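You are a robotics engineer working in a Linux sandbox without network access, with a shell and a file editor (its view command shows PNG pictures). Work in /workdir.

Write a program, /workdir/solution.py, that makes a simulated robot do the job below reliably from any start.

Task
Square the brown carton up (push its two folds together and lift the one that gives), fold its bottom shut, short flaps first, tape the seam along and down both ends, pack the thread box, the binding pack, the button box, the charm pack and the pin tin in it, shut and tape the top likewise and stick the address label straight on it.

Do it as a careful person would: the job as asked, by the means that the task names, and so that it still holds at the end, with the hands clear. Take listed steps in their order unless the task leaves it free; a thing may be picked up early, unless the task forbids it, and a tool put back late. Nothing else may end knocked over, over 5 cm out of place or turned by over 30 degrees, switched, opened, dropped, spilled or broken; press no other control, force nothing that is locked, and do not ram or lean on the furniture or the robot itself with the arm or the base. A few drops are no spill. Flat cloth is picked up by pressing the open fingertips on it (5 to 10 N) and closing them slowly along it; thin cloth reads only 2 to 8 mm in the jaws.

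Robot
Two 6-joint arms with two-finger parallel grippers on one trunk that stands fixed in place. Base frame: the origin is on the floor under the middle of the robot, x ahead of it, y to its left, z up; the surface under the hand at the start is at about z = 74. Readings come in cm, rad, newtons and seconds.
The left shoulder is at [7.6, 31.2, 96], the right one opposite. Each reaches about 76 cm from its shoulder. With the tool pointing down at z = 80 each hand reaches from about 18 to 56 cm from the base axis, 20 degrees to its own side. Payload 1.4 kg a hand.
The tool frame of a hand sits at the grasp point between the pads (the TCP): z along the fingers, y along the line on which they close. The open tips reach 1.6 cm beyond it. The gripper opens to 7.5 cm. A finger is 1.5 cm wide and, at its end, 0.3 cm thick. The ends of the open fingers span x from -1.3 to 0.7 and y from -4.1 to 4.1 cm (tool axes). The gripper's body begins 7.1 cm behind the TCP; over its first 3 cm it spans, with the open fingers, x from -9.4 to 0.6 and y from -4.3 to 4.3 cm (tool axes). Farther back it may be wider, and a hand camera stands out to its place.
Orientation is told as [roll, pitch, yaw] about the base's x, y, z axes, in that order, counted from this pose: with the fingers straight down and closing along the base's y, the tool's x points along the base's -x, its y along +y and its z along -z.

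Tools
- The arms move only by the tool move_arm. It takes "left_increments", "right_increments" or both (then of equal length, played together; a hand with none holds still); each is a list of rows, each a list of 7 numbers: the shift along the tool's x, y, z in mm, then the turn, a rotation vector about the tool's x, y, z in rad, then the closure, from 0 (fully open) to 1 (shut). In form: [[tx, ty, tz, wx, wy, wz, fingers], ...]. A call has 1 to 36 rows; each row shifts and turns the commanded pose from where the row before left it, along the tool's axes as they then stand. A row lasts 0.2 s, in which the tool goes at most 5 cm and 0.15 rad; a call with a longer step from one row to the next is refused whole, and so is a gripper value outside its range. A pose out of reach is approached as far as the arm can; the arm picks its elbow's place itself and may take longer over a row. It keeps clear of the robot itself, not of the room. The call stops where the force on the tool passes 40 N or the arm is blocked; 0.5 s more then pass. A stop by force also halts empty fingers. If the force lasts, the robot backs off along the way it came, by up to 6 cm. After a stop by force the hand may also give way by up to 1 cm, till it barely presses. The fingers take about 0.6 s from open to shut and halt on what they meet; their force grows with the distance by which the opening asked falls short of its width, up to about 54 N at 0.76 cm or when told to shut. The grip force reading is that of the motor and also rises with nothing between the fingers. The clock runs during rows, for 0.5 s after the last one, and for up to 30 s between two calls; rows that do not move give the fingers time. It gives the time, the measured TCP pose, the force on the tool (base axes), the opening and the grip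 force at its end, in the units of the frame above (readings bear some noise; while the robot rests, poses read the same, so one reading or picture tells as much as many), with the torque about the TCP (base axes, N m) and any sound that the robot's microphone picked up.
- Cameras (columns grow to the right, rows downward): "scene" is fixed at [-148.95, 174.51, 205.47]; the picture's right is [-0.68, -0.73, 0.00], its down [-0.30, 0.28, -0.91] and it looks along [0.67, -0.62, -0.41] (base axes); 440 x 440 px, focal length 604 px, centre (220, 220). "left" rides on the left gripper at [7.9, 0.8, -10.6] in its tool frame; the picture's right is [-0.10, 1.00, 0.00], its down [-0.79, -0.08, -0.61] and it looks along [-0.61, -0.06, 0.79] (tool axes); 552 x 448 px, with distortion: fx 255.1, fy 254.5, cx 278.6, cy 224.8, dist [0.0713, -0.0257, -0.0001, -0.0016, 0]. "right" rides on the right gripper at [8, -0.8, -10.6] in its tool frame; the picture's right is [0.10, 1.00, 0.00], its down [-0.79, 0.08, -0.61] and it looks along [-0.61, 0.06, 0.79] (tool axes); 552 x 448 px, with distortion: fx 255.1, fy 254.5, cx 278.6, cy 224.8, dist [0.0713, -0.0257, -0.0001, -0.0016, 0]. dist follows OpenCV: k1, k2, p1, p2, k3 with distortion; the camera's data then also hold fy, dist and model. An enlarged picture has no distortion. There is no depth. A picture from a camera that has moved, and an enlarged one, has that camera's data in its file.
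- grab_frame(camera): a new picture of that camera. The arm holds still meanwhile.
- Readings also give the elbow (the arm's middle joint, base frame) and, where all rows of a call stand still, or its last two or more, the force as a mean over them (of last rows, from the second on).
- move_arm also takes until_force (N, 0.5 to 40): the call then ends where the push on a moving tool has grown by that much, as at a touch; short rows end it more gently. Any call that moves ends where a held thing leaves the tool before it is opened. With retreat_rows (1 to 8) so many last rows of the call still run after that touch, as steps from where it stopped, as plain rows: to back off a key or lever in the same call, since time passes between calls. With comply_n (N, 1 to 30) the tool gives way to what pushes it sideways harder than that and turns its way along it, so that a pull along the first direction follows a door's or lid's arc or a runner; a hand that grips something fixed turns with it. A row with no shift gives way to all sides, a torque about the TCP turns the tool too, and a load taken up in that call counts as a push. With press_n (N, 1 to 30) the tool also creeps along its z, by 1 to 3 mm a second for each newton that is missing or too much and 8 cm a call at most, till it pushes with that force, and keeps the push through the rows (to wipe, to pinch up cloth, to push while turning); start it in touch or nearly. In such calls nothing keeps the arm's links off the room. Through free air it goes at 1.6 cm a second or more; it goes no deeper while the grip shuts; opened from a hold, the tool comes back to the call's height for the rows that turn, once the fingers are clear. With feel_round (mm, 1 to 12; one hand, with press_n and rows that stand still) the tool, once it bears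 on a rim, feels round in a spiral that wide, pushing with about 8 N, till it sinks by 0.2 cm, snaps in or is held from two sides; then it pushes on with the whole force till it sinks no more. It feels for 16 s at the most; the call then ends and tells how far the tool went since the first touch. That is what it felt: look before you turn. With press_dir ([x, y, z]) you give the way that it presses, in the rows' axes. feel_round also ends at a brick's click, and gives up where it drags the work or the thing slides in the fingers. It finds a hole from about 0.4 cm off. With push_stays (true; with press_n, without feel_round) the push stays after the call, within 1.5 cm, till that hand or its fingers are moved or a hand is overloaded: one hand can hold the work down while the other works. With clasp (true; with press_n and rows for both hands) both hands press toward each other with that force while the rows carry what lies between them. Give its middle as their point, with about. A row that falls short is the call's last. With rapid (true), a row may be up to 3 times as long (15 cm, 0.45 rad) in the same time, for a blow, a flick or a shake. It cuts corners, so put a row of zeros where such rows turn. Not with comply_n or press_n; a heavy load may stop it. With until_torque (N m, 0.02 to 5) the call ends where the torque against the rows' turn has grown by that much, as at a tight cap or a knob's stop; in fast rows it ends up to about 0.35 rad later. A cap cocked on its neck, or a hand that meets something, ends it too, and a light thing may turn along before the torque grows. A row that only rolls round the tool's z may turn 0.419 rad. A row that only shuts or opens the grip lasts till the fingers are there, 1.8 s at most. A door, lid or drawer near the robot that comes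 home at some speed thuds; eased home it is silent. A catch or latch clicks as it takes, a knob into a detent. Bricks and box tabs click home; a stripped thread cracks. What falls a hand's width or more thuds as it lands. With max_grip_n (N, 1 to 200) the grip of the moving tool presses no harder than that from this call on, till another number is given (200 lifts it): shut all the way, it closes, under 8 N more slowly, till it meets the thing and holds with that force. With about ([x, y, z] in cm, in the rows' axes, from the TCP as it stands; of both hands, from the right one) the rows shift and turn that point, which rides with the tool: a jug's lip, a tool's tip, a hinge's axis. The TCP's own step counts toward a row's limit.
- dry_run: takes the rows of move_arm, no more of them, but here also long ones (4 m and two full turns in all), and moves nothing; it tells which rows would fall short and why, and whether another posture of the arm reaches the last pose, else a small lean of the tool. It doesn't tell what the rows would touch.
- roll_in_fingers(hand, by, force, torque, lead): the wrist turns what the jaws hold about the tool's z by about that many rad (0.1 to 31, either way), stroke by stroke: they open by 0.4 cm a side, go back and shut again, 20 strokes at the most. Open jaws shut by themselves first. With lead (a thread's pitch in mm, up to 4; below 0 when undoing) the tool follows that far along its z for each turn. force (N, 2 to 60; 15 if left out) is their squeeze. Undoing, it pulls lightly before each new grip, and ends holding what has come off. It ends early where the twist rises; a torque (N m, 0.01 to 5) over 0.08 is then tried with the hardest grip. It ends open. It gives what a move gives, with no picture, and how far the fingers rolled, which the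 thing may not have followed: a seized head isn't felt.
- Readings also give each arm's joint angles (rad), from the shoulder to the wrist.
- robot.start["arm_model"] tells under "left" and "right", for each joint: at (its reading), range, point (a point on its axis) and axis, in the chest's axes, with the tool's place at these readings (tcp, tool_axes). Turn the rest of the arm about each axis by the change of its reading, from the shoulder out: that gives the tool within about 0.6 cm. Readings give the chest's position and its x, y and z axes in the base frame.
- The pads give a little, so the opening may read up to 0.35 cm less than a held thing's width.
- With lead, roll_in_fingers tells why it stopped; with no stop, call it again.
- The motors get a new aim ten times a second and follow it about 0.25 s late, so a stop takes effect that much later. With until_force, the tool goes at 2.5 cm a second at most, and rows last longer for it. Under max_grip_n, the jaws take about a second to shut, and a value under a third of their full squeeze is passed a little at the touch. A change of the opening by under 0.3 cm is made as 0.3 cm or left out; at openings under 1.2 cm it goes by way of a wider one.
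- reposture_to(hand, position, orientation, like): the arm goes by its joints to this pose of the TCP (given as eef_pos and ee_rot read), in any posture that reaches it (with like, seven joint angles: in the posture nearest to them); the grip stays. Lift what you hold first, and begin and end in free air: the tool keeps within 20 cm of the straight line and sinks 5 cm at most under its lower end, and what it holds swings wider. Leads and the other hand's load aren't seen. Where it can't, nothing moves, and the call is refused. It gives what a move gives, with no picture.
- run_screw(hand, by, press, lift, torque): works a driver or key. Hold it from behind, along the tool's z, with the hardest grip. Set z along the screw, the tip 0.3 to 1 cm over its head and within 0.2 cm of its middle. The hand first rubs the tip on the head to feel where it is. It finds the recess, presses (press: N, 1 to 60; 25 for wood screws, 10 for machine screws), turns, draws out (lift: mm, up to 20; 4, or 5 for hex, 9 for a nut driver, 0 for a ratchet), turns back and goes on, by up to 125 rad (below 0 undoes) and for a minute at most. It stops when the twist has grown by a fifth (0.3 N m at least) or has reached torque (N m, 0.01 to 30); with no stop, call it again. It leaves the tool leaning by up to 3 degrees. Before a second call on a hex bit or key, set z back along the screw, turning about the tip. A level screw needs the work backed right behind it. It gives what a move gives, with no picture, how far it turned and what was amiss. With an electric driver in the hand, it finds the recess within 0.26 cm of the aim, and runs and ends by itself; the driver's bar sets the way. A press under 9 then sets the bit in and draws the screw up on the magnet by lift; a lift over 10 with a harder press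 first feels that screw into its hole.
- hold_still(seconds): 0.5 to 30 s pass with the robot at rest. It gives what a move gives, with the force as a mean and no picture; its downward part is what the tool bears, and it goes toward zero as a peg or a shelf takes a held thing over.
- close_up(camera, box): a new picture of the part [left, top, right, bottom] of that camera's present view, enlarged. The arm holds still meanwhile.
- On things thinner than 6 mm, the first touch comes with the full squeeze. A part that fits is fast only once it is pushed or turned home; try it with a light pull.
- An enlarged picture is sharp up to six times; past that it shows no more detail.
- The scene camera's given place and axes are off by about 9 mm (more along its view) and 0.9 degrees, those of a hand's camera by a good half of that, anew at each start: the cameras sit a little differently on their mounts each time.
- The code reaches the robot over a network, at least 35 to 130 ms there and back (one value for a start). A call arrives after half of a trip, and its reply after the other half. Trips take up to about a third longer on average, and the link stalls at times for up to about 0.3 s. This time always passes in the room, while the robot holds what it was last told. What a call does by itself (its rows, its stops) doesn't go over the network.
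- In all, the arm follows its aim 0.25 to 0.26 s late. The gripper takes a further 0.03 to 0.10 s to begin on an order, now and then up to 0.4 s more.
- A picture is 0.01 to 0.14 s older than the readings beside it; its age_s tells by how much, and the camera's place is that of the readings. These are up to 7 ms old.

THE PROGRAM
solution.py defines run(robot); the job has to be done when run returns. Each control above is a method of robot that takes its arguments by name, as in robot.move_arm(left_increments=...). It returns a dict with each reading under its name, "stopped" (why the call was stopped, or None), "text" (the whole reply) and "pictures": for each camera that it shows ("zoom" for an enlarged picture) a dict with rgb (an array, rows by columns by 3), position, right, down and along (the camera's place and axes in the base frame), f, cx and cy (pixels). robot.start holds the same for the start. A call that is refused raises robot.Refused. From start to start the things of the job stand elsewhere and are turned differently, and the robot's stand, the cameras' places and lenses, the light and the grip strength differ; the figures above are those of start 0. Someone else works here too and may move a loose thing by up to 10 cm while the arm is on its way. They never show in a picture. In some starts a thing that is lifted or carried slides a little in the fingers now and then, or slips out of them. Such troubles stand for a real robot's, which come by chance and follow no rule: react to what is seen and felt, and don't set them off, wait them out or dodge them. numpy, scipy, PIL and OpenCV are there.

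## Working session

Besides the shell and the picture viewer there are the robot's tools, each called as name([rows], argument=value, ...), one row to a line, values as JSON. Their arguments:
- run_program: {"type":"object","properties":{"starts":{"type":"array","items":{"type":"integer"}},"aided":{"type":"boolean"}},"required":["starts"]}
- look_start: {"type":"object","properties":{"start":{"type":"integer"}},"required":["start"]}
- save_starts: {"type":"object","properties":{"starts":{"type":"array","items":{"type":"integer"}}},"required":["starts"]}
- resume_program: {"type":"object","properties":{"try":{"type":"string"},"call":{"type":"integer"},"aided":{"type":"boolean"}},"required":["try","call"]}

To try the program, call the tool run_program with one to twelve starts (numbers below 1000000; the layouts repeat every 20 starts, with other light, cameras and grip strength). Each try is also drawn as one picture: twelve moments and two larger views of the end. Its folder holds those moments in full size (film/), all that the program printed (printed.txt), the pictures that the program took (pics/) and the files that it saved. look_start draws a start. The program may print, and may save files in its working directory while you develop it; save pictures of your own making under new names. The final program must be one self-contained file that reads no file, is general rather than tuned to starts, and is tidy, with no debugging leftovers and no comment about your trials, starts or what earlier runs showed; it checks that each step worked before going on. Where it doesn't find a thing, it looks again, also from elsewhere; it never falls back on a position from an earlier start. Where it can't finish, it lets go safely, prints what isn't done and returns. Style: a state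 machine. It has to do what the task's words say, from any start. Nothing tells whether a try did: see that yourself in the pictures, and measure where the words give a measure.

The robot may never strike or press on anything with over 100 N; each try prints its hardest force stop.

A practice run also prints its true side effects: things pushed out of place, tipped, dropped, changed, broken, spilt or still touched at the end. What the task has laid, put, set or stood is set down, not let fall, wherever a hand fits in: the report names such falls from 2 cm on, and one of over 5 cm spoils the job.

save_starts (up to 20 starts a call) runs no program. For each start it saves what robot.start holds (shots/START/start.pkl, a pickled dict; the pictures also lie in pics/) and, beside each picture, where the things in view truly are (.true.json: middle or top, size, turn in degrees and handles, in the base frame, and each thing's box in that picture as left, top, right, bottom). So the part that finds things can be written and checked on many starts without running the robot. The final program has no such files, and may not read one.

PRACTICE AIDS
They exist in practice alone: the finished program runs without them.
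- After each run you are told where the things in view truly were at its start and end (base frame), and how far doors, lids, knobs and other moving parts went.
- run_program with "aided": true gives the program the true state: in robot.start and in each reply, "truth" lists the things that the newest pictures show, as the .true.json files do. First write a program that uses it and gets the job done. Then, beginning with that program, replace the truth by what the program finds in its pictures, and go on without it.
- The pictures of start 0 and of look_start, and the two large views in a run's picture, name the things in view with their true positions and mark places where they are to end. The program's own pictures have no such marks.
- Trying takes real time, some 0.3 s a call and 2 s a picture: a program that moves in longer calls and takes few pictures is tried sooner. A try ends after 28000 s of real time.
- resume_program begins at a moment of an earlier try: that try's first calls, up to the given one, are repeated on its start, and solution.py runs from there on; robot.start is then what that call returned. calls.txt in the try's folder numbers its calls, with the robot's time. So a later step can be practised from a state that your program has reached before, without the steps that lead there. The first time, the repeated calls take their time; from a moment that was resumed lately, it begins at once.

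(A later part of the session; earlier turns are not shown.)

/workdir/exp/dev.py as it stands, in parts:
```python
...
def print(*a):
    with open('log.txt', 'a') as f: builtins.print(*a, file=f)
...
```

```bash
cd /workdir && cat src/30_view.py src/40_rig.py
```

```text
# ---------------------------------------------------------------- pictures

class View:
    """A picture with the camera that took it."""

    def __init__(self, picture):
        self.rgb = np.ascontiguousarray(picture["rgb"])
        axes = nearest_rotation(np.array([picture["right"], picture["down"], picture["along"]], float).T)
        self.told = pose(picture["position"], axes)
        self.camera = self.told
        self.focal = np.array([picture["f"], picture.get("fy", picture["f"])], float)
        self.centre = np.array([picture["cx"], picture["cy"]], float) - 0.5
        self.distortion = np.array(picture.get("dist", np.zeros(5)), float)
        self.size = np.array(self.rgb.shape[1::-1])

    @property
    def eye(self):
        return self.camera[:3, 3]

    def own_rays(self, pixels):
        """Directions of pixels in the camera's axes."""
        points = ((np.asarray(pixels, float) - self.centre) / self.focal).reshape(-1, 1, 2)
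        plain = cv2.undistortPointsIter(points, np.eye(3), self.distortion, None, None, (3, 20, 1e-6))[:, 0]
        return np.c_[plain, np.ones(len(plain))]

    def on_level(self, pixels, height):
        """Where pixels meet a level plane."""
        rays = self.own_rays(pixels) @ self.camera[:3, :3].T
        return self.eye + rays * ((height - self.eye[2]) / np.minimum(rays[:, 2:], -1e-3))

    def project(self, points):
        local = (np.asarray(points, float) - self.eye) @ self.camera[:3, :3]
        depth = np.maximum(local[..., 2], 1e-3)
        x, y = local[..., 0] / depth, local[..., 1] / depth
        k1, k2, p1, p2, _ = self.distortion
        r2 = np.minimum(x * x + y * y, 2.5)
        radial = 1 + k1 * r2 + k2 * r2 * r2
        bent = np.stack([x * radial + 2 * p1 * x * y + p2 * (r2 + 2 * x * x),
                         y * radial + p1 * (r2 + 2 * y * y) + 2 * p2 * x * y], -1)
        return np.clip(bent * self.focal + self.centre, -1e4, 1e4)

    def mat(self):
        """Mask of the green mat."""
        r, g, b = cv2.split(cv2.GaussianBlur(self.rgb.astype(np.float32), (0, 0), 1.5) + 4)
        green = ((g > 1.12 * r) & (b > 0.62 * g) & (b < 1.1 * g) & (g > 25)).astype(np.uint8)
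        return cv2.morphologyEx(green, cv2.MORPH_CLOSE, np.ones((5, 5), np.uint8))

    def grid_ridges(self):
        """Rays to points on the mat's lines, and the normals of the planes through those lines."""
        grey = np.log(self.rgb[..., 0].astype(float) + self.rgb[..., 1] + 10)
        gx, gy, xx, xy, yy = (ndimage.gaussian_filter(grey, 1.3, order=order)
                              for order in ((0, 1), (1, 0), (0, 2), (1, 1), (2, 0)))
        root = np.hypot((xx - yy) / 2, xy)
        across, lengthwise = root - (xx + yy) / 2, root + (xx + yy) / 2
        angle = 0.5 * np.arctan2(2 * xy, xx - yy)
        step = (gy * np.cos(angle) - gx * np.sin(angle)) / np.maximum(across, 1e-9)
        inside = cv2.erode(self.mat(), np.ones((7, 7), np.uint8), borderValue=0) > 0
        keep = inside & (across > 0.007) & (np.abs(step) < 0.55) & (np.abs(lengthwise) < 0.35 * across)
        if keep.sum() < 300:
            return None
        rows, columns = np.nonzero(keep)
        along = np.c_[np.cos(angle[keep]), np.sin(angle[keep])]
        pixels = np.c_[columns, rows] + step[keep, None] * along[:, ::-1] * (-1, 1)
        rays = self.own_rays(pixels)
        return rays, unit(np.cross(rays, self.own_rays(pixels + along)))


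def fit_grid(ridges, guess, focal, yaw=None, span=2.5):
    """The camera's axes and place in the frame of the mat's grid (x and y up to whole squares)."""
    rays, normals = ridges
    steep = unit(rays @ guess[:3, :3].T)[:, 2] < -0.35
    rays, normals = rays[steep], normals[steep]
    if len(rays) < 300:
        return None
    if yaw is None:
        seen = normals @ guess[:3, :3].T
        yaw = np.angle(np.exp(4j * np.arctan2(seen[:, 0], -seen[:, 1])).sum()) / 4
    axes = turn(-yaw * Z) @ guess[:3, :3]
    for scale in (0.15, 0.1, 0.06, 0.05, 0.04, 0.04):
        seen = normals @ axes.T
        family = (np.abs(seen[:, 1]) >= np.abs(seen[:, 0])).astype(int)
        lines = np.eye(3)[1 - family]
        error = (seen * lines).sum(1)
        slope = np.cross(seen, lines)
        weighted = slope / (1 + (error[:, None] / scale) ** 2) ** 2
        axes = turn(-np.linalg.solve(weighted.T @ slope + 0.5 * np.eye(3), weighted.T @ error)) @ axes
    rays, family = rays[np.abs(error) < 0.12], family[np.abs(error) < 0.12]
    across = np.eye(3)[family]
    seen = rays @ axes.T
    reach = (seen * across).sum(1) / -seen[:, 2]
    heights = guess[2, 3] - TABLE + np.arange(-span, span, 0.05)
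    waves = np.exp(2j * np.pi / SQUARE * np.outer(heights, reach)) / (1 + unit(seen)[:, 2] ** -4)
    waves = waves @ across[:, :2]
    best = np.abs(waves).sum(1).argmax()
    place = np.r_[-np.angle(waves[best]) / (2 * np.pi) * SQUARE, heights[best]]
    for scale in (3, 2, 1.5, 1, 1, 0.7, 0.5, 0.5, 0.5):
        seen = rays @ axes.T
        reach = (seen * across).sum(1) / -seen[:, 2]
        gradient = place[2] * (across + np.outer(reach, Z)) / -seen[:, 2:]
        pixel = np.linalg.norm((gradient @ axes)[:, :2], axis=1) / focal + 1e-9
        error = wrap(place[family] + place[2] * reach, SQUARE) / pixel
        slope = np.c_[across[:, :2], reach, np.cross(seen, gradient)] / pixel[:, None]
        clear = SQUARE / pixel > 7
        weighted = slope * (clear / (1 + (error / scale) ** 2) ** 2)[:, None]
        normal = weighted.T @ slope + 1e-3 * np.eye(6)
        step = -np.linalg.solve(normal, weighted.T @ error)
        place, axes = place + step[:3], turn(step[3:]) @ axes
    good = clear & (np.abs(error) < 0.7)
    spread = np.sqrt(np.diag(np.linalg.inv(normal)))
    if min(np.bincount(family[good], minlength=2)) < 120 or good.sum() < 0.68 * clear.sum():
        return None
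    if spread[:3].max() > 0.05:
        return None
    return pose(place, axes), yaw


class Calibration:
    """Finds the arms' joint and camera errors, and the mat's pose, from sightings of the grid."""

    JOINT_SPREAD = np.radians([0.5, 0.7, 0.7, 2.0, 2.5, 3.5])
    MOUNT_SPREAD = np.array([0.008, 0.008, 0.008, 0.35, 0.35, 0.5])

    def __init__(self, arms):
        self.arms = arms
        self.sightings = []
        self.mat = None                # yaw and the two phases of the grid
        self.settled = False

    def camera(self, arm, view, offsets, mount):
        tool = arm.chain(view.angles + offsets + view.sag)[0] @ view.unread
        mounted = view.mounted
        return tool @ pose(mounted[:3, 3] + mount[3:], turn(mount[:3]) @ mounted[:3, :3])

    def place(self, arm, view):
        """Gives a hand's picture its best camera pose."""
        chain = arm.chain(arm.angles)
        view.arm, view.angles, view.sag, view.opening = arm, arm.angles, arm.sag(*chain), arm.opening
        view.unread = inverse(chain[0]) @ arm.read
        view.mounted = inverse(arm.read) @ view.told
        view.grid = None
        guess = self.camera(arm, view, arm.offsets, arm.mount)
        ridges = view.grid_ridges()
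        tilts = [(0, 0)] if self.settled else [(0, 0), (3, 0), (-3, 0), (0, 3), (0, -3)]
        for tilt in tilts if ridges else []:
            tilted = pose(guess[:3, 3], turn(np.radians([*tilt, 0])) @ guess[:3, :3])
            yaw = self.mat[0] if self.mat is not None else None
            found = fit_grid(ridges, tilted, view.focal[0], yaw, 0.6 if self.settled else 2.5)
            if found:
                view.grid = found[0]
                if self.mat is None:
                    self.mat = np.array([found[1], 0.0, 0.0])
                break
        self.refresh(view)

    def miss(self, grid, camera, mat):
        """Turn and shift by which a sighting of the grid differs from a camera pose."""
        frame = turn(mat[0] * Z)
        shift = grid[:3, 3] - (camera[:3, 3] - (40, 0, TABLE)) @ frame
        shift[:2] = wrap(shift[:2] - mat[1:], SQUARE)
        return turn_vector(frame @ grid[:3, :3] @ camera[:3, :3].T), frame @ shift

    def refresh(self, view):
        view.camera = self.camera(view.arm, view, view.arm.offsets, view.arm.mount)
        view.exact = False
        if self.settled and view.grid is not None:
            rotation, shift = self.miss(view.grid, view.camera, self.mat)
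            if np.linalg.norm(rotation) < 0.035 and np.linalg.norm(shift) < 0.8:
                view.camera = pose(view.eye + shift, turn(rotation) @ view.camera[:3, :3])
                view.exact = True

    def misses(self, values):
        rows = []
        for view in self.sightings:
            own = values[3:15] if view.arm is self.arms[0] else values[15:]
            camera = self.camera(view.arm, view, own[:6], own[6:])
            rows.append(np.concatenate(self.miss(view.grid, camera, values[:3])))
        return np.array(rows)

    def solve(self, views):
        """Fits all errors to the views; returns how many of them agree for each arm."""
        self.sightings += [view for view in views if view.grid is not None]
        if not self.sightings:
            return [0, 0]
        spread = np.tile(np.r_[self.JOINT_SPREAD, self.MOUNT_SPREAD], 2)
        noise = np.array([0.004, 0.004, 0.0025, 0.08, 0.08, 0.09])

        def fit(values, used):
            def residuals(v):
                return np.r_[(self.misses(v) / noise * used).ravel(), v[3:] / spread]
            scale = np.r_[0.01, 0.3, 0.3, spread]
            return least_squares(residuals, values, loss="soft_l1", f_scale=2.5, x_scale=scale,
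                                 ftol=1e-4, max_nfev=15).x

        values = np.r_[self.mat, np.concatenate([np.r_[arm.offsets, arm.mount] for arm in self.arms])]
        if not self.settled:
            values[0] -= np.median(self.misses(values)[:, 2])
            values = fit(values, np.array([1, 1, 1, 0, 0, 1]))
            shifts = self.misses(values)[:, 3:] @ turn(values[0] * Z)
            values[1:3] += np.angle(np.exp(2j * np.pi / SQUARE * shifts[:, :2]).sum(0)) * SQUARE / (2 * np.pi)
        values = fit(values, np.ones(6))
        self.mat = values[:3]
        for arm, own in zip(self.arms, values[3:].reshape(2, 12)):
            arm.offsets, arm.mount = own[:6], own[6:]
        agree = np.abs(self.misses(values) / noise).max(1) < 4
        counts = [sum(ok for ok, view in zip(agree, self.sightings) if view.arm is arm) for arm in self.arms]
        self.settled = self.settled or (min(counts) >= 5 and agree.mean() > 0.7)
        return counts


# ---------------------------------------------------------------- moving

class Way:
    """A waypoint: tool pose, opening of the jaws (None: as it is), and the push of the tool's working point."""

    def __init__(self, tool, opening=None, push=(0, 0, 0), point=FINGERTIP):
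        self.tool, self.opening, self.push, self.point = tool, opening, np.asarray(push, float), point


def rest_pose(arm):
    return pose((30, 48 * arm.side, 98), hand_axes(0, 10, 0))


class Rig:
    """Both arms and the cameras, in true coordinates."""

    def __init__(self, robot):
        self.robot = robot
        self.left, self.right = self.arms = Arm("left", robot.start), Arm("right", robot.start)
        self.calibration = Calibration(self.arms)
        self.things = {}               # the blocks that cover each thing on the table
        self.random = np.random.default_rng(0)

    def take(self, reply):
        for arm in self.arms:
            arm.take(reply)
        return reply

    def rows(self, arm, ways, counts):
        """The rows that lead an arm through its waypoints, and the state after each."""
        rows, states = [], []
        command, goal, push, closure = arm.command, arm.goal, arm.push, arm.closure
        for way, count in zip(ways, counts):
            target = closure if way.opening is None else float(np.clip(1 - way.opening / JAW, 0, 1))
            for share in np.arange(1, count + 1) / count:
                tool, pushing = between(goal, way.tool, share, way.point), mix(push, way.push, share)
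                aimed = arm.aim(tool, pushing, way.point)
                distance, angle = gap(command, aimed)
                if distance > 4.9 or angle > 0.148:
                    aimed = between(command, aimed, min(4.9 / (distance + 1e-9), 0.148 / (angle + 1e-9)))
                step = inverse(command) @ aimed
                fingers = closure + share * (target - closure)
                rows.append([float(v) for v in (*step[:3, 3] * 10, *turn_vector(step[:3, :3]), fingers)])
                command = aimed
                states.append((command, tool, pushing, fingers))
            goal, push, closure = way.tool, way.push, target
        return rows, states

    def move(self, paths, speed=15.0, spin=35.0, rest=0, **options):
        """Leads the arms through their waypoints together, at so many cm and degrees a second."""
        paths = {arm: [w if isinstance(w, Way) else Way(w) for w in (p if isinstance(p, list) else [p])]
                 for arm, p in paths.items()}
        length = max(len(ways) for ways in paths.values())
        counts = np.ones(length, int)
        for arm, ways in paths.items():
            ways += [ways[-1]] * (length - len(ways) + rest)
            goal, aimed = arm.goal, arm.command
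            for index, way in enumerate(ways[:length]):
                following = arm.aim(way.tool, way.push, way.point)
                distance, angle = np.maximum(gap(goal, way.tool), gap(aimed, following))
                needed = max(distance / speed, np.degrees(angle) / spin) / 0.2
                counts[index] = max(counts[index], int(np.ceil(needed - 0.05)))
                goal, aimed = way.tool, following
        counts = [*counts, *[1] * rest]
        plans = {arm: self.rows(arm, ways, counts) for arm, ways in paths.items()}
        total = sum(counts)
        for first in range(0, total, 36):
            last = min(first + 36, total)
            rows = {arm.name + "_increments": plan[0][first:last] for arm, plan in plans.items()}
            reply = self.take(self.robot.move_arm(**rows, **options))
            for arm, plan in plans.items():
                arm.command, arm.goal, arm.push, arm.closure = plan[1][last - 1]
                arm.point = paths[arm][-1].point
            if reply["stopped"] or "out of reach" in reply["text"]:
                for arm in plans:
                    arm.command, arm.goal, arm.push = arm.read, arm.now(), np.zeros(3)
                raise Trouble("an arm was stopped: " + (reply["stopped"] or "out of reach"))
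        return reply

    def insist(self, steps, most=6.0, within=0.4, tries=2, **options):
        """Leads the arms through steps and pushes harder, by so many newtons at most, where they fall behind."""
        extra = {arm: np.zeros(3) for arm in self.arms}
        for step in steps:
            for _ in range(tries):
                self.move({arm: Way(way.tool, way.opening, way.push + extra[arm], way.point)
                           for arm, way in step.items()}, **options)
                for arm in step:
                    more = extra[arm] + 0.8 * arm.effort(arm.miss())
                    extra[arm] = more / max(1, np.linalg.norm(more) / most)
                if max(np.linalg.norm(arm.miss()) for arm in step) < within:
                    break

    def other(self, arm):
        return self.right if arm is self.left else self.left

    def clearance(self, arm, tool, opening, skip=()):
        """How far an arm at a pose stays from everything, the other arm included."""
        spheres = body(arm, tool, opening)
        if spheres is None:
            return -10.0
        blocks = FURNITURE + [b for name, blocks in self.things.items() if name not in skip for b in blocks]
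        least = distance_to_blocks(spheres, blocks)
        other = self.other(arm)
        others = body(other, other.eased(other.goal, other.point), JAW * (1 - other.closure))
        return least if others is None else min(least, distance_between(spheres, others) - 1.0)

    def route(self, arm, goal, opening, margin=2.0):
        """Tool poses that lead an arm round everything to a goal, or None."""
        if self.clearance(arm, goal, opening) < -1.0:
            return None
        ends = [arm.goal, goal]
        start, end = (arm.within(arm.solve(tool)[0], 0.03) for tool in ends)
        rooms = [self.clearance(arm, tool, opening) for tool in ends]

        def leg(a, b):
            count = 1 + int(max(np.abs(b - a) * (20, 20, 18, 11, 9, 7)))
            tools = [arm.chain(a + (b - a) * share)[0] for share in np.arange(1, count + 1) / count]
            for index in self.random.permutation(count):
                tool = tools[index]
                near = [max(room, -1.0) - 0.4 + 0.15 * gap(tool, at)[0] for room, at in zip(rooms, ends)]
                if self.clearance(arm, tool, opening) < min(margin, *near):
                    return None
            return tools

        def lifted(tool, spread):
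            offset = self.random.normal(size=3) * spread + Z * self.random.uniform(0, 3 * spread)
            angles, room = arm.solve(shifted(tool, offset - tool[:3, 2] * self.random.uniform(0, 2 * spread)))
            return arm.within(angles, 0.1)

        direct = leg(start, end)
        if direct is not None:
            return direct[:-1] + [goal]
        trees = [[(start, [])], [(end, [])]]
        for attempt in range(240):
            tree, facing = trees[attempt % 2], trees[1 - attempt % 2]
            origin, way = tree[self.random.integers(len(tree)) if attempt % 4 > 1 else 0]
            via = lifted(arm.chain(origin)[0], 2.0 + attempt / 40)
            if attempt > 20 and attempt % 3 == 0:
                via = via + self.random.uniform(0, 0.6) * (arm.home_angles * (0, 1, 1, 1, 1, 0) - via)
            out = leg(origin, via)
            if out is None:
                continue
            tree.append((via, way + out))
            for meeting, rest in sorted(facing, key=lambda node: np.abs(node[0] - via).max())[:3]:
                across = leg(via, meeting)
                if across is not None:
                    tools = way + out + across[:-1] + rest[::-1]
                    return (tools if attempt % 2 == 0 else tools[::-1]) + [goal]
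        return None

    def travel(self, arm, way, speed):
        """Takes one arm through free air to a waypoint, if there is a way."""
        opening = JAW * (1 - arm.closure)
        arm.goal = arm.eased(arm.goal, arm.point)
        if way.opening is not None and way.opening < opening - 0.3:
            self.move({arm: Way(arm.goal, way.opening)}, rest=1)
            opening = way.opening
        tools = self.route(arm, arm.eased(way.tool, way.point), arm.opening if len(arm.cargo) else opening)
        if tools is not None:
            self.move({arm: [Way(tool) for tool in tools[:-1]] + [Way(way.tool, None, way.push, way.point)]},
                      speed=speed, spin=42)
            if way.opening is not None and way.opening > opening + 0.3:
                self.move({arm: way}, rest=1)
        return tools is not None

    def go(self, goals, speed=25.0):
        """Takes the arms to their waypoints one after the other; one that is in the way steps aside."""
        waiting = {arm: way if isinstance(way, Way) else Way(way) for arm, way in goals.items()}
        aside = list(waiting)[1:]
        while waiting:
            done = next((arm for arm, way in waiting.items() if self.travel(arm, way, speed)), None)
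            if done is not None:
                del waiting[done]
            elif not aside or not self.travel(aside[0], Way(rest_pose(aside.pop())), speed):
                raise Trouble("no free way for the %s hand" % next(iter(waiting)).name)

    def grip(self, openings, **options):
        """Sets the jaws and gives them time."""
        ways = {arm: Way(arm.goal, opening, arm.push, arm.point) for arm, opening in openings.items()}
        return self.move(ways, rest=3, **options)

    def look(self, arm):
        view = View(self.robot.grab_frame(camera=arm.name)["pictures"][arm.name])
        self.calibration.place(arm, view)
        return view
```

```bash
cd /workdir && cat src/60_steps.py src/62_gun.py exp/dev.py exp/e28.py exp/e19.py exp/e23.py exp/e27.py
```

```text
# ---------------------------------------------------------------- the carton

LENGTH, WIDTH, HEIGHT = 23.7, 16.7, 10.1   # outside of the walls
CARD, FLAP = 0.35, 8.0
SHORT_HINGE, LONG_HINGE = 4.7, 5.1         # above the middle of the walls
LID = LONG_HINGE + CARD                    # outer face of the shut flaps, with a little to spare
STATION = (44.0, -8.8, 145.0)              # where and how turned the carton is worked on


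def lean_axes(frame, along=0.0, across=0.0, yaw=0.0):
    """Fingers down, with the wrist leant toward the frame's x by along and toward its y by across."""
    return frame[:3, :3] @ about(X, -across) @ about(Y, along) @ about(Z, yaw) @ DOWN


def flap_block(frame, outward, up, degrees, length):
    """A flap on the wall that faces outward, bent inward by so many degrees."""
    short = abs(outward[0]) > 0.5
    hinge = outward * ((LENGTH if short else WIDTH) - CARD) / 2 + up * (SHORT_HINGE if short else LONG_HINGE)
    along = up * np.cos(np.radians(degrees)) - outward * np.sin(np.radians(degrees))
    edge = np.cross(outward, up)
    return block(frame @ pose(hinge, np.array([along, edge, np.cross(along, edge)]).T),
                 (FLAP, length, CARD), (FLAP / 2, 0, 0))


def carton_blocks(frame, short=0.0, long=0.0, under=0.0):
    """Walls and flaps of the squared carton; the frame's z points out of the end that is worked on."""
    blocks = []
    for sign in (-1, 1):
        blocks += [block(frame, (CARD, WIDTH, HEIGHT), sign * X * (LENGTH - CARD) / 2),
                   block(frame, (LENGTH, CARD, HEIGHT), sign * Y * (WIDTH - CARD) / 2)]
        for up, short_bend, long_bend in ((Z, short, long), (-Z, under, under)):
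            blocks += [flap_block(frame, sign * X, up, short_bend, WIDTH - 1),
                       flap_block(frame, sign * Y, up, long_bend, LENGTH - 1)]
    return blocks


def level(frame):
    """The level frame at the same place with the same heading."""
    return flat_pose(*frame[:3, 3], heading(frame))


def touch(frame, point, axes, force=(0, 0, 0), opening=None):
    """A waypoint with the fingertips at a point of a frame, pushing with a force in its axes."""
    return Way(tool_at(apply(frame, point), axes, FINGERTIP), opening, frame[:3, :3] @ force)


def together(steps):
    return {arm: [step[arm] for step in steps] for arm in steps[0]}


# ---------------------------------------------------------------- the tape gun

# Its frame lies in its middle, with x toward the roller and z up while it lies on its side.
ROLLER, ROLLER_RADIUS = np.array([14.15, -5.05, 0.0]), 1.2
GUN_WEIGHT, GUN_BALANCE = 4.3, np.array([2.5, 0.5, 0.0])
GUN_SIZE = (30.7, 12.5, 5.8)
FOREHAND = pose((-5.6, -1.75, -0.2), hand_axes(0, 25, 0))     # the grip that reaches it where it lies
BACKHAND = pose((-5.0, -1.75, -0.7), hand_axes(180, -6, 0))   # the grip that can tape
GUN_SPHERES = np.vstack(
    [beads((-14.3, -1.75, z), (-3, -1.75, z), 1.2, 6) for z in (-0.7, 0.7)]
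    + [[(3.6 + 4.4 * np.cos(a), 0.9 + 4.4 * np.sin(a), z, 1.0) for a in np.arange(0, 6.28, 0.63)] for z in (-1.9, 1.9)]
    + [beads((-4, -2.7, -2.6), (11, -4.6, -2.6), 0.3, 6), beads(ROLLER - 1.7 * Z, ROLLER + 1.7 * Z, ROLLER_RADIUS, 3)])


def gun_blocks(frame):
    return [block(frame, (13, 2.2, 3.8), (-8.9, -1.75, 0)), block(frame, (10.7, 10.7, 5.8), (3.6, 0.9, 0)),
            block(frame, (7, 5, 5.8), (12, -3.8, 0))]


def gun_over(carton, along, height, tilt):
    """The gun's pose with its roller in the plane of the seam and its handle raised by tilt degrees."""
    axes = about(Y, -tilt) @ np.array([-X, Z, Y]).T
    return carton @ tool_at((along, 0, height), axes, ROLLER)

# ======== dev helpers
import builtins, pickle, os
np.set_printoptions(precision=2, suppress=True, linewidth=220)
def print(*a):
    with open('log.txt', 'a') as f: builtins.print(*a, file=f)
class Spy:
    def __init__(s, robot):
        s._r = robot; s.start = robot.start; s.Refused = robot.Refused; s.n = 0; s.truth = robot.start.get('truth'); s.last = robot.start
    def __getattr__(s, name):
        f = getattr(s._r, name)
        def call(**k):
            r = f(**k); s.n += 1
            if r.get('truth'): s.truth = r['truth']
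            if 'time_s' in r: s.last = r
            for line in r['text'].split('\n'):
                if any(w in line for w in ('sound', 'heard', 'short', 'stopped', 'left the', 'slid')): print('   !', s.n, line[:250])
            return r
        return call
SHOT = [0]; DRY = False
def shot(rig, tag, centre=None, size=22):
    if DRY: return
    robot = rig.robot; v = View(robot.start['pictures']['scene'] if 'scene' in robot.start.get('pictures', {}) else rig.scene_pic)
    c = np.array(centre if centre is not None else (40, -10, 86.)); uv = v.project(c); h = max(37, v.focal[0] * size / np.linalg.norm(c - v.eye)); h = min(h, 220)
    uv = np.clip(uv, h, 440 - h)
    r = robot.close_up(camera='scene', box=[int(uv[0] - h), int(uv[1] - h), int(uv[0] + h), int(uv[1] + h)])
    SHOT[0] += 1; os.makedirs('s', exist_ok=True)
    cv2.imwrite(f's/{SHOT[0]:02d}_{tag}.png', r['pictures']['zoom']['rgb'][..., ::-1])
def things(rig): return {t['name']: t for t in (rig.robot.truth or [])}
def state(rig, tag=''):
    T = things(rig); s = f'[{rig.robot.n} t={rig.robot.last["time_s"]}] {tag}:'
    for n in ('brown carton', 'red tape gun'):
        if n in T: s += f' {n.split()[-1]} {T[n]["centre"]} yaw {T[n]["yaw"]} tilt {T[n]["tilt"]};'
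    s += ' ' + ' '.join(''.join(w[0] for w in n.split()[2:]).replace('f', 'F', 1 if 'front' in n else 0) + '=' + str(int(t['now'])) for n, t in sorted(T.items()) if 'now' in t)
    for a in rig.arms:
        d = a.now(); s += f'\n      {a.name[0]} at {d[:3,3]} err {d[:3,3]-a.goal[:3,3]} rot {np.degrees(turn_vector(d[:3,:3]@a.goal[:3,:3].T)).round(1)} F {a.force.round(1)} op {a.opening}'
    print(s)
_travel=Rig.travel
def travel_dev(self,arm,way,speed):
    ok=_travel(self,arm,way,speed)
    if not ok:
        def parts(tool):
            tool=arm.eased(tool,way.point); S=body(arm,tool,arm.opening)
            if S is None: return 'unreachable'
            o=self.other(arm); B=body(o,o.eased(o.goal,o.point),o.opening)
            return {k:round(float(distance_to_blocks(S,b)),1) for k,b in {**self.things,'room':FURNITURE}.items()},B is not None and round(float(distance_between(S,B)),1)
        print('   no way',arm.name,'from',parts(arm.goal),'to',parts(way.tool))
    return ok
Rig.travel=travel_dev
def checkpoint(rig,tag,**v):
    if DRY: return
    st=dict(arms=[a.__dict__ for a in rig.arms],things=rig.things,mat=rig.calibration.mat,scene=rig.scene_pic|{'rgb':np.zeros((440,440,3),np.uint8)},v=v,n=rig.robot.n,truth=rig.robot.truth,pushes=None)
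    pickle.dump(st,open(f'cp_{tag}.pkl','wb')); print('checkpoint',tag,'call',rig.robot.n)
def resume(robot):
    import base64,zlib
    st=pickle.loads(zlib.decompress(base64.b64decode(STATE))); rig=Rig.__new__(Rig); rig.robot=Spy(robot); rig.robot.n=st['n']; rig.robot.truth=st['truth']; rig.robot.last={'time_s':0}
    rig.left,rig.right=rig.arms=Arm.__new__(Arm),Arm.__new__(Arm)
    for a,d in zip(rig.arms,st['arms']): a.flex=FLEX; a.__dict__.update(d)
    rig.calibration=Calibration(rig.arms); rig.calibration.mat=st['mat']; rig.calibration.settled=True; rig.things=st['things']; rig.random=np.random.default_rng(0); rig.scene_pic=st['scene']
    if DRY: robot.cmd={a.name:a.command for a in rig.arms}; robot.op={a.name:a.opening for a in rig.arms}
    return rig,st['v']
def run(robot):
    rig,v=resume(robot); L,R=rig.arms; K=v['K']
    K=close_top(rig,K)
    rig.go({L:Way(eye_pose(rig,L,apply(K,(24,-5,20)),apply(K,(11,0,2))),0)}); zoom(rig,L,'near',apply(K,(12,0,2)),9); rig.go({L:rest_pose(L)})
    rig.go({R:Way(eye_pose(rig,R,apply(K,(-20,10,20)),apply(K,(-11,0,2))),0)}); zoom(rig,R,'far',apply(K,(-12,0,2)),9)
def run(robot):
    rig=setup(robot);L,R=rig.arms
    take_gun(rig,HOME,FOREHAND); lay_gun(rig,PARK,FOREHAND); G=true_gun(rig,PARK)
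    rig.go({R:pose((38,-38,88),hand_axes())})
    square(rig); shot(rig,'sq'); K=true_frame(rig,pose((39.5,-8.5,82.4),np.array([Y,-Z,-X]).T)); rig.things['carton']=carton_blocks(K); rig.go({R:rest_pose(R)})
    K=level(by_flap(rig,K,flat_pose(*STATION[:2],87.1,STATION[2]),carton_blocks(K))); brief(rig,'up',K[:3,3],28); print(K[:3,3],heading(K)); checkpoint(rig,'up',K=K)
    shorts(rig,K,True); K=level(true_frame(rig,K)); print(K[:3,3],heading(K)); longs(rig,K,True)
    K=level(true_frame(rig,K)); print(K[:3,3],heading(K)); rig.things['carton']=carton_blocks(K,90,50); take_gun(rig,G,BACKHAND)
    straddle(rig,K,6,30); rig.things['carton']=carton_blocks(K,90,90); brief(rig,'straddle',K[:3,3],28)
    K=level(true_frame(rig,K)); tape(rig,K)
def run(robot):
    rig,v=resume(robot); L,R=rig.arms; K=v['K']
    K=tumble(rig,K,False); print(K); B=carton_blocks(K,0,0,90); rig.things['carton']=B; rig.go({R:rest_pose(R)}); checkpoint(rig,'lying',K=K)
    K=level(by_flap(rig,K,flat_pose(*TOPS[:2],79.45,TOPS[2]),B,5.45,True)); brief(rig,'up',K[:3,3],28); print(K[:3,3],heading(K)); rig.things['carton']=carton_blocks(K,0,0,90); checkpoint(rig,'open',K=K)
    pack(rig,K); checkpoint(rig,'packed',K=K)
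def run(robot):
    rig,v=resume(robot); L,R=rig.arms; K=v['K']
    pack(rig,K,2); shot(rig,'a'); K=level(true_frame(rig,K)); checkpoint(rig,'packed',K=K)
    close_top(rig,K)
```

```bash
cd /workdir && ls runs/054*/ runs/054*/s runs/054*/h runs/054*/film runs/054*/k; cut -c1-200 runs/054*/log.txt | grep -v '^    roll' | tail -50; sed -n '360,420p' runs/054*/calls.txt | cut -c1-200
```

```text
runs/054_start16/:
calls.txt
cp_before.pkl
cp_closed.pkl
cp_end.pkl
cp_shorts.pkl
cp_top.pkl
film
film.png
h
k
log.txt
pics
printed.txt
s
solution.py

runs/054_start16/film:
00_543s.png
01_573s.png
02_573s.png
03_604s.png
04_636s.png
05_672s.png
06_672s.png
07_709s.png
08_748s.png
09_790s.png
10_790s.png
11_819s.png

runs/054_start16/h:
01_packedl.png
02_packedr.png
03_shortsl.png
04_shortsr.png
07_longsl.png
08_longsr.png
16_closedl.png
17_closedr.png
18_near.png
18_near_z.png
19_far.png
19_far_z.png

runs/054_start16/k:
01_packedl.pkl
02_packedr.pkl
03_shortsl.pkl
04_shortsr.pkl
07_longsl.pkl
08_longsr.pkl
16_closedl.pkl
17_closedr.pkl
far.pkl
far_z.pkl
near.pkl
near_z.pkl

runs/054_start16/s:
05_longs.png
06_longs.png
09_straddle.png
10_corner.png
11_top.png
12_near.png
13_down.png
14_off.png
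15_end.png
packed [42.51 -7.38 79.2 ] 150.0 bbf=90 btf=1 bw=91 ftf=0 lbf=89 ltf=0 lw=88 rtf=0 rw=88
shorts [41.46 -7.32 79.2 ] 152.0 bbf=90 btf=1 bw=91 ftf=0 ltf=83 lw=88 rbf=89 rtf=86 rw=88
checkpoint shorts call 304
[326 t=631.3] longs: carton [45.3, -1.0, 79.2] yaw -29.0 tilt 90; bbf=90 btf=1 bw=90 ftf=51 ltf=87 lw=89 rbf=89 rtf=87 rw=89 |l e[-0.1 -0.  -0.5] F[ 0. -0. -1.] o0.0 |r e[ 0.2 -0.   0.1] F[0. 0. 0.] o
[347 t=657.1] longs: carton [46.1, -0.6, 79.3] yaw -32.0 tilt 90; bbf=89 btf=50 bw=90 ftf=51 ltf=87 lw=89 rbf=89 rtf=87 rw=89 |l e[-0.2  0.2 -0.2] F[-1.  0. -0.] o0.0 |r e[ 0.1  0.1 -0.2] F[3. 0. 1.] 
longs [41.77 -7.53 79.3 ] 148.0 bbf=89 btf=50 bw=90 ftf=51 ltf=87 lw=89 rbf=89 rtf=87 rw=89
[361 t=685.5] straddle: carton [46.0, -0.6, 79.2] yaw -32.0 tilt 90; gun [37.9, -54.7, 81.6] yaw 40.0 tilt 0; bbf=90 btf=90 bw=90 ftf=90 ltf=90 lw=89 rbf=89 rtf=90 rw=89 |l e[-0.7  0.3 -0.1] F[-0.  0.
checkpoint before call 363
   ! 364 heard: rip
wall [-12.92  -0.03  -1.06]
   ! 365 heard: rip, snap, rip
   ! 367 heard: rip
[371 t=708.7] corner: carton [46.0, -0.6, 79.2] yaw -32.0 tilt 90; gun [54.6, -16.1, 99.8] yaw 115.0 tilt 91; bbf=90 btf=90 bw=90 ftf=90 ltf=90 lw=89 rbf=89 rtf=90 rw=89 |l e[-0.7  0.3 -0.1] F[-0.  2.
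   ! 372 heard: rip
   ! 375 heard: rip
   ! 376 heard: rip
   ! 377 heard: rip
[378 t=717.4] top: carton [46.0, -0.6, 79.2] yaw -32.0 tilt 90; gun [48.0, -12.1, 100.2] yaw -28.0 tilt 90; bbf=90 btf=90 bw=90 ftf=90 ltf=90 lw=89 rbf=89 rtf=90 rw=89 |l e[-0.7  0.3 -0.1] F[ 0.  2. 2
checkpoint top call 378
   ! 383 heard: rip, rip
   ! 384 heard: rip
   ! 385 heard: rip
   ! 386 heard: rip
   ! 387 heard: rip
[388 t=740.1] near: carton [46.0, -0.6, 79.2] yaw -32.0 tilt 90; gun [28.0, 0.1, 99.0] yaw -34.0 tilt 90; bbf=90 btf=90 bw=90 ftf=90 ltf=90 lw=89 rbf=89 rtf=90 rw=89 |l e[-0.1  0.1 -0.3] F[ 1. -2. 18.
   ! 392 heard: rip
   ! 393 heard: rip
   ! 394 heard: snap, rip
[395 t=750.0] down: carton [46.0, -0.6, 79.2] yaw -32.0 tilt 90; gun [24.2, 2.7, 91.0] yaw -31.0 tilt 90; bbf=90 btf=90 bw=90 ftf=90 ltf=90 lw=89 rbf=89 rtf=90 rw=89 |l e[-0.1  0.1 -0.3] F[ 0. -0. 19.
47 [13.56  0.04 -1.12]
   ! 397 heard: snap
52 [13.51 -0.32 -0.78]
[399 t=755.4] off: carton [46.1, -0.6, 79.2] yaw -32.0 tilt 90; gun [24.7, 2.5, 92.4] yaw -33.0 tilt 90; bbf=90 btf=90 bw=90 ftf=90 ltf=90 lw=89 rbf=89 rtf=90 rw=89 |l e[-0.1  0.1 -0.3] F[ 1.  0. 19.]
[401 t=759.3] end: carton [47.6, 6.2, 85.3] yaw -31.0 tilt 114; gun [24.4, 2.8, 92.4] yaw -32.0 tilt 90; bbf=90 btf=90 bw=90 ftf=90 ltf=90 lw=89 rbf=89 rtf=90 rw=89 |l e[ 0.3  0.2 -1.5] F[ 0. -1. -3.]
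checkpoint end call 401
   ! 402 heard: thud
closed [38.4  42.61 80.81] 168.0 bbf=90 btf=90 bw=90 ftf=90 ltf=90 lw=89 rtf=90 rw=89
checkpoint closed call 414
eye 5.488131598700604
eye -21.801870331926004
360 685.5 s move_arm
361 685.6 s close_up
362 693.7 s move_arm
363 695.1 s move_arm
364 699.8 s move_arm
365 701.2 s move_arm
366 702.4 s move_arm
367 703.4 s move_arm
368 705.6 s move_arm
369 706.9 s move_arm
370 708.7 s move_arm
371 708.8 s close_up
372 711.6 s move_arm
373 712.5 s move_arm
374 713.3 s move_arm
375 714.7 s move_arm
376 715.5 s move_arm
377 717.4 s move_arm
378 717.5 s close_up
379 721.2 s move_arm
380 722.6 s move_arm
381 725.5 s move_arm
382 729.5 s move_arm
383 731.7 s move_arm
384 733.9 s move_arm
385 736.1 s move_arm
386 738.3 s move_arm
387 740.1 s move_arm
388 740.2 s close_up
389 742.7 s move_arm
390 744.3 s move_arm
391 745.5 s move_arm
392 747.5 s move_arm
393 748.8 s move_arm
394 750.0 s move_arm
395 750.1 s close_up
396 751.3 s move_arm
397 752.5 s move_arm
398 755.4 s move_arm
399 755.5 s close_up
400 759.3 s move_arm
401 759.5 s close_up
402 763.9 s move_arm
403 772.3 s move_arm
404 778.7 s move_arm
405 780.3 s move_arm
406 781.1 s move_arm
407 782.7 s move_arm
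408 783.7 s move_arm
409 789.8 s move_arm
410 791.6 s move_arm
411 796.8 s move_arm
412 797.8 s move_arm
413 797.9 s grab_frame
414 798.0 s grab_frame
415 799.6 s move_arm
416 806.1 s move_arm
417 806.2 s grab_frame
418 806.4 s close_up
419 809.2 s move_arm
420 810.7 s move_arm
```

View /workdir/v/a.png

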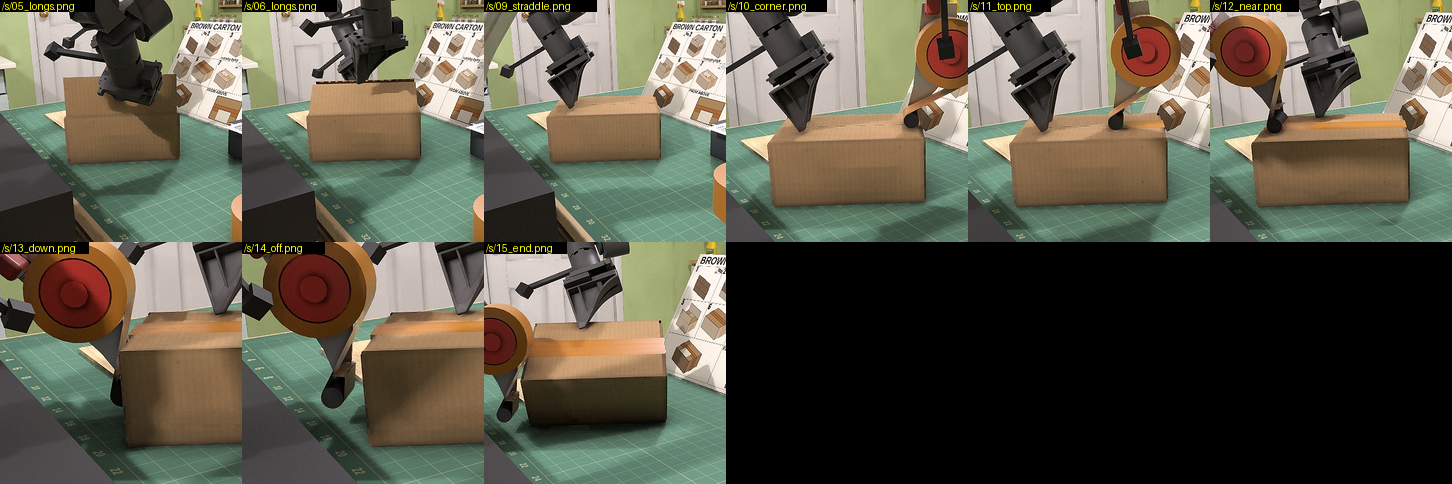

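View /workdir/start0/pics/000_scene.png

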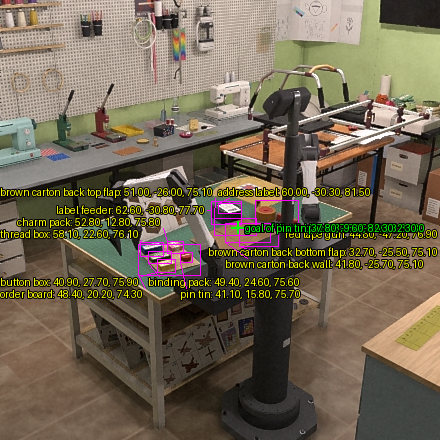

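```bash
cd /workdir && D=runs/054_start16; python3 tools/mont.py v/a.png 3 1.2 $D/s/15_end.png $D/s/14_off.png $D/s/12_near.png $D/h/16_closedl.png $D/h/17_closedr.png; python3 -c "
import cv2;print(cv2.imread('$D/s/15_end.png').shape)"; cat $D/printed.txt | tail; cat tools/mont.py tools/lib.py tools/dry.py
```

```text
(440, 440, 3)
import sys
from PIL import Image
def mont(files,out,cols,scale=1.0,crop=None,label=True):
    from PIL import ImageDraw
    ims=[]
    for f in files:
        im=Image.open(f).convert('RGB') if isinstance(f,str) else f
        if crop: im=im.crop(crop)
        im=im.resize((int(im.width*scale),int(im.height*scale)),Image.LANCZOS)
        if label and isinstance(f,str):
            d=ImageDraw.Draw(im); t='/'.join(f.split('/')[-3:]); d.rectangle([0,0,6*len(t)+4,11],fill=(0,0,0)); d.text((2,0),t,fill=(255,255,0))
        ims.append(im)
    w=max(i.width for i in ims);h=max(i.height for i in ims)
    rows=(len(ims)+cols-1)//cols
    M=Image.new('RGB',(w*cols,h*rows))
    for k,i in enumerate(ims): M.paste(i,((k%cols)*w,(k//cols)*h))
    M.save(out)
if __name__=='__main__':
    out=sys.argv[1];cols=int(sys.argv[2]);scale=float(sys.argv[3])
    fs=sys.argv[4:];crop=None
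    if ',' in fs[0]: crop=tuple(int(x) for x in fs[0].split(','));fs=fs[1:]
    mont(fs,out,cols,scale,crop)
import glob,pickle,sys,os,time,json
for _f in sorted(glob.glob('/workdir/src/*.py')): exec(compile(open(_f).read(),_f,'exec'))
np.set_printoptions(precision=2,suppress=True,linewidth=220)
def start(s): return pickle.load(open(f'/workdir/shots/{s}/start.pkl','rb'))
def loadview(f):
    v=View.__new__(View); v.__dict__.update(pickle.load(open(f,'rb'))); return v
def ortho(v,x0,x1,y0,y1,z,res=30,grid=1):
    xs=np.arange(x0,x1,1/res); ys=np.arange(y1,y0,-1/res); P=np.stack([*np.meshgrid(xs,ys),np.full((len(ys),len(xs)),z)],-1)
    uv=v.project(P).astype(np.float32); im=cv2.remap(v.rgb,uv[...,0],uv[...,1],cv2.INTER_CUBIC)[...,::-1].copy()
    for x in np.arange(np.ceil(x0),x1,grid):
        cv2.putText(im,'%g'%x,(int((x-x0)*res)-8,12),0,.35,(0,255,255))
        for y in np.arange(np.ceil(y0),y1,grid): cv2.circle(im,(int(round((x-x0)*res)),int(round((y1-y)*res))),1,(0,255,255),-1)
    for y in np.arange(np.ceil(y0),y1,grid): cv2.putText(im,'%g'%y,(0,int((y1-y)*res)+4),0,.35,(0,255,255))
    return im
def lastrun(): return max(glob.glob('/workdir/runs/*/'),key=os.path.getmtime)
def probe(arm,tool,op=0,blocks=()):
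    q,m=arm.solve(tool); S=body(arm,tool,op)
    return f'{arm.name[0]} q{q} m{m:.2f}'+('' if S is None else f' furn {distance_to_blocks(S,FURNITURE):.1f}'+''.join(f' {distance_to_blocks(S,b):.1f}' for b in blocks))
def plane(v,F,u0,u1,w0,w1,res=30,axes=(0,1),off=0):
    us=np.arange(u0,u1,1/res); ws=np.arange(w1,w0,-1/res); U,W=np.meshgrid(us,ws); P=np.full(U.shape+(3,),float(off)); P[...,axes[0]]=U; P[...,axes[1]]=W
    uv=v.project(apply(F,P)).astype(np.float32); im=cv2.remap(v.rgb,uv[...,0],uv[...,1],cv2.INTER_CUBIC)[...,::-1].copy()
    for x in np.arange(np.ceil(u0),u1):
        cv2.putText(im,'%g'%x,(int((x-u0)*res)-8,12),0,.35,(0,255,255))
        for y in np.arange(np.ceil(w0),w1): cv2.circle(im,(int(round((x-u0)*res)),int(round((w1-y)*res))),1,(255,255,0),-1)
    for y in np.arange(np.ceil(w0),w1): cv2.putText(im,'%g'%y,(0,int((w1-y)*res)+4),0,.35,(0,255,255))
    return im
"""kinematics-only run of solution.py"""
import pickle,sys,os,numpy as np
os.makedirs('/tmp/dry',exist_ok=True); os.chdir('/tmp/dry')
if os.path.exists('log.txt'): os.remove('log.txt')
G={'DRY':True}; exec(compile(open('/workdir/solution.py').read(),'solution.py','exec'),G); G['DRY']=True
from scipy.spatial.transform import Rotation
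class Fake:
    class Refused(Exception): pass
    def __init__(s):
        s.start=pickle.load(open('/workdir/shots/16/start.pkl','rb')); s.arms={n:G['Arm'](n,s.start) for n in('left','right')}
        s.cmd={n:a.read for n,a in s.arms.items()}; s.op={n:7.5 for n in s.arms}; s.t=0; s.worst={}
    def reply(s):
        r={'text':'','stopped':None,'time_s':round(s.t,1),'pictures':{}}
        for n,a in s.arms.items():
            q,m=a.solve(s.cmd[n]); r[n+'_joint angles']=np.insert(q,2,0); r[n+'_eef_pos']=s.cmd[n][:3,3]
            r[n+'_ee_rot']=Rotation.from_matrix(s.cmd[n][:3,:3]@G['DOWN']).as_euler('xyz'); r[n+'_opening']=s.op[n]; r[n+'_wrist_force']=[0,0,0]; r[n+'_grasp_force']=0; r[n+'_torque']=[0,0,0]
        return r
    def move_arm(s,**k):
        for n in s.arms:
            for row in k.get(n+'_increments',[]):
                s.cmd[n]=s.cmd[n]@G['pose'](np.array(row[:3])/10,G['turn'](row[3:6])); s.op[n]=7.5*(1-row[6])
        s.t+=0.5+0.2*max(len(k.get(n+'_increments',[])) for n in s.arms); return s.reply()
    def hold_still(s,seconds): s.t+=seconds; return s.reply()
rows0=G['Rig'].rows; SEEN={}
def rows(self,arm,ways,counts):
    r=rows0(self,arm,ways,counts); SEEN[arm.name]=r[1]; return r
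G['Rig'].rows=rows; move0=G['Rig'].move
def move(self,paths,*a,**k):
    SEEN.clear(); before={x.name:(None,x.goal,None,x.closure) for x in self.arms}; r=move0(self,paths,*a,**k); n=max(len(v) for v in SEEN.values()); w={}
    room={**{k:v for k,v in self.things.items() if k!='carton'},'plate':G['FURNITURE'][1:3],'board':G['FURNITURE'][3:]}
    for i in range(n):
        S={}
        for x in self.arms:
            st=SEEN[x.name][i] if x.name in SEEN else before[x.name]; E=x.eased(st[1],x.point); S[x.name]=G['body'](x,E,7.5*(1-st[3])); m=(6-np.degrees(G['gap'](E,st[1])[1]))/10
            if x.name in SEEN:
                w[x.name+' eased6']=min(w.get(x.name+' eased6',9),m*10)
                if S[x.name] is not None:
                    for key,b in room.items(): w[x.name+' '+key]=min(w.get(x.name+' '+key,9),G['distance_to_blocks'](S[x.name],b))
                    if 'carton' in self.things:
                        T=S[x.name]; T=T[np.linalg.norm(T[:,:3]-st[1][:3,3],axis=1)>5.5]; w[x.name+' carton']=min(w.get(x.name+' carton',9),G['distance_to_blocks'](T,self.things['carton'])+.4)
        if all(v is not None for v in S.values()): w['arms']=min(w.get('arms',9),G['distance_between'](S['left'],S['right'])-.5)
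    bad={k:round(float(v),1) for k,v in w.items() if v<0.6}
    if bad:
        import traceback; print('WARN',[(f.name,f.lineno) for f in traceback.extract_stack()[:-1] if f.filename=='solution.py'][-2:],bad)
    return r
G['Rig'].move=move
now0=G['Arm'].now; G['Arm'].now=lambda a: a.goal if hasattr(a,'goal') else now0(a)
f=Fake(); G['run'](f); print('dry ok, t=%.0f'%f.t)
```

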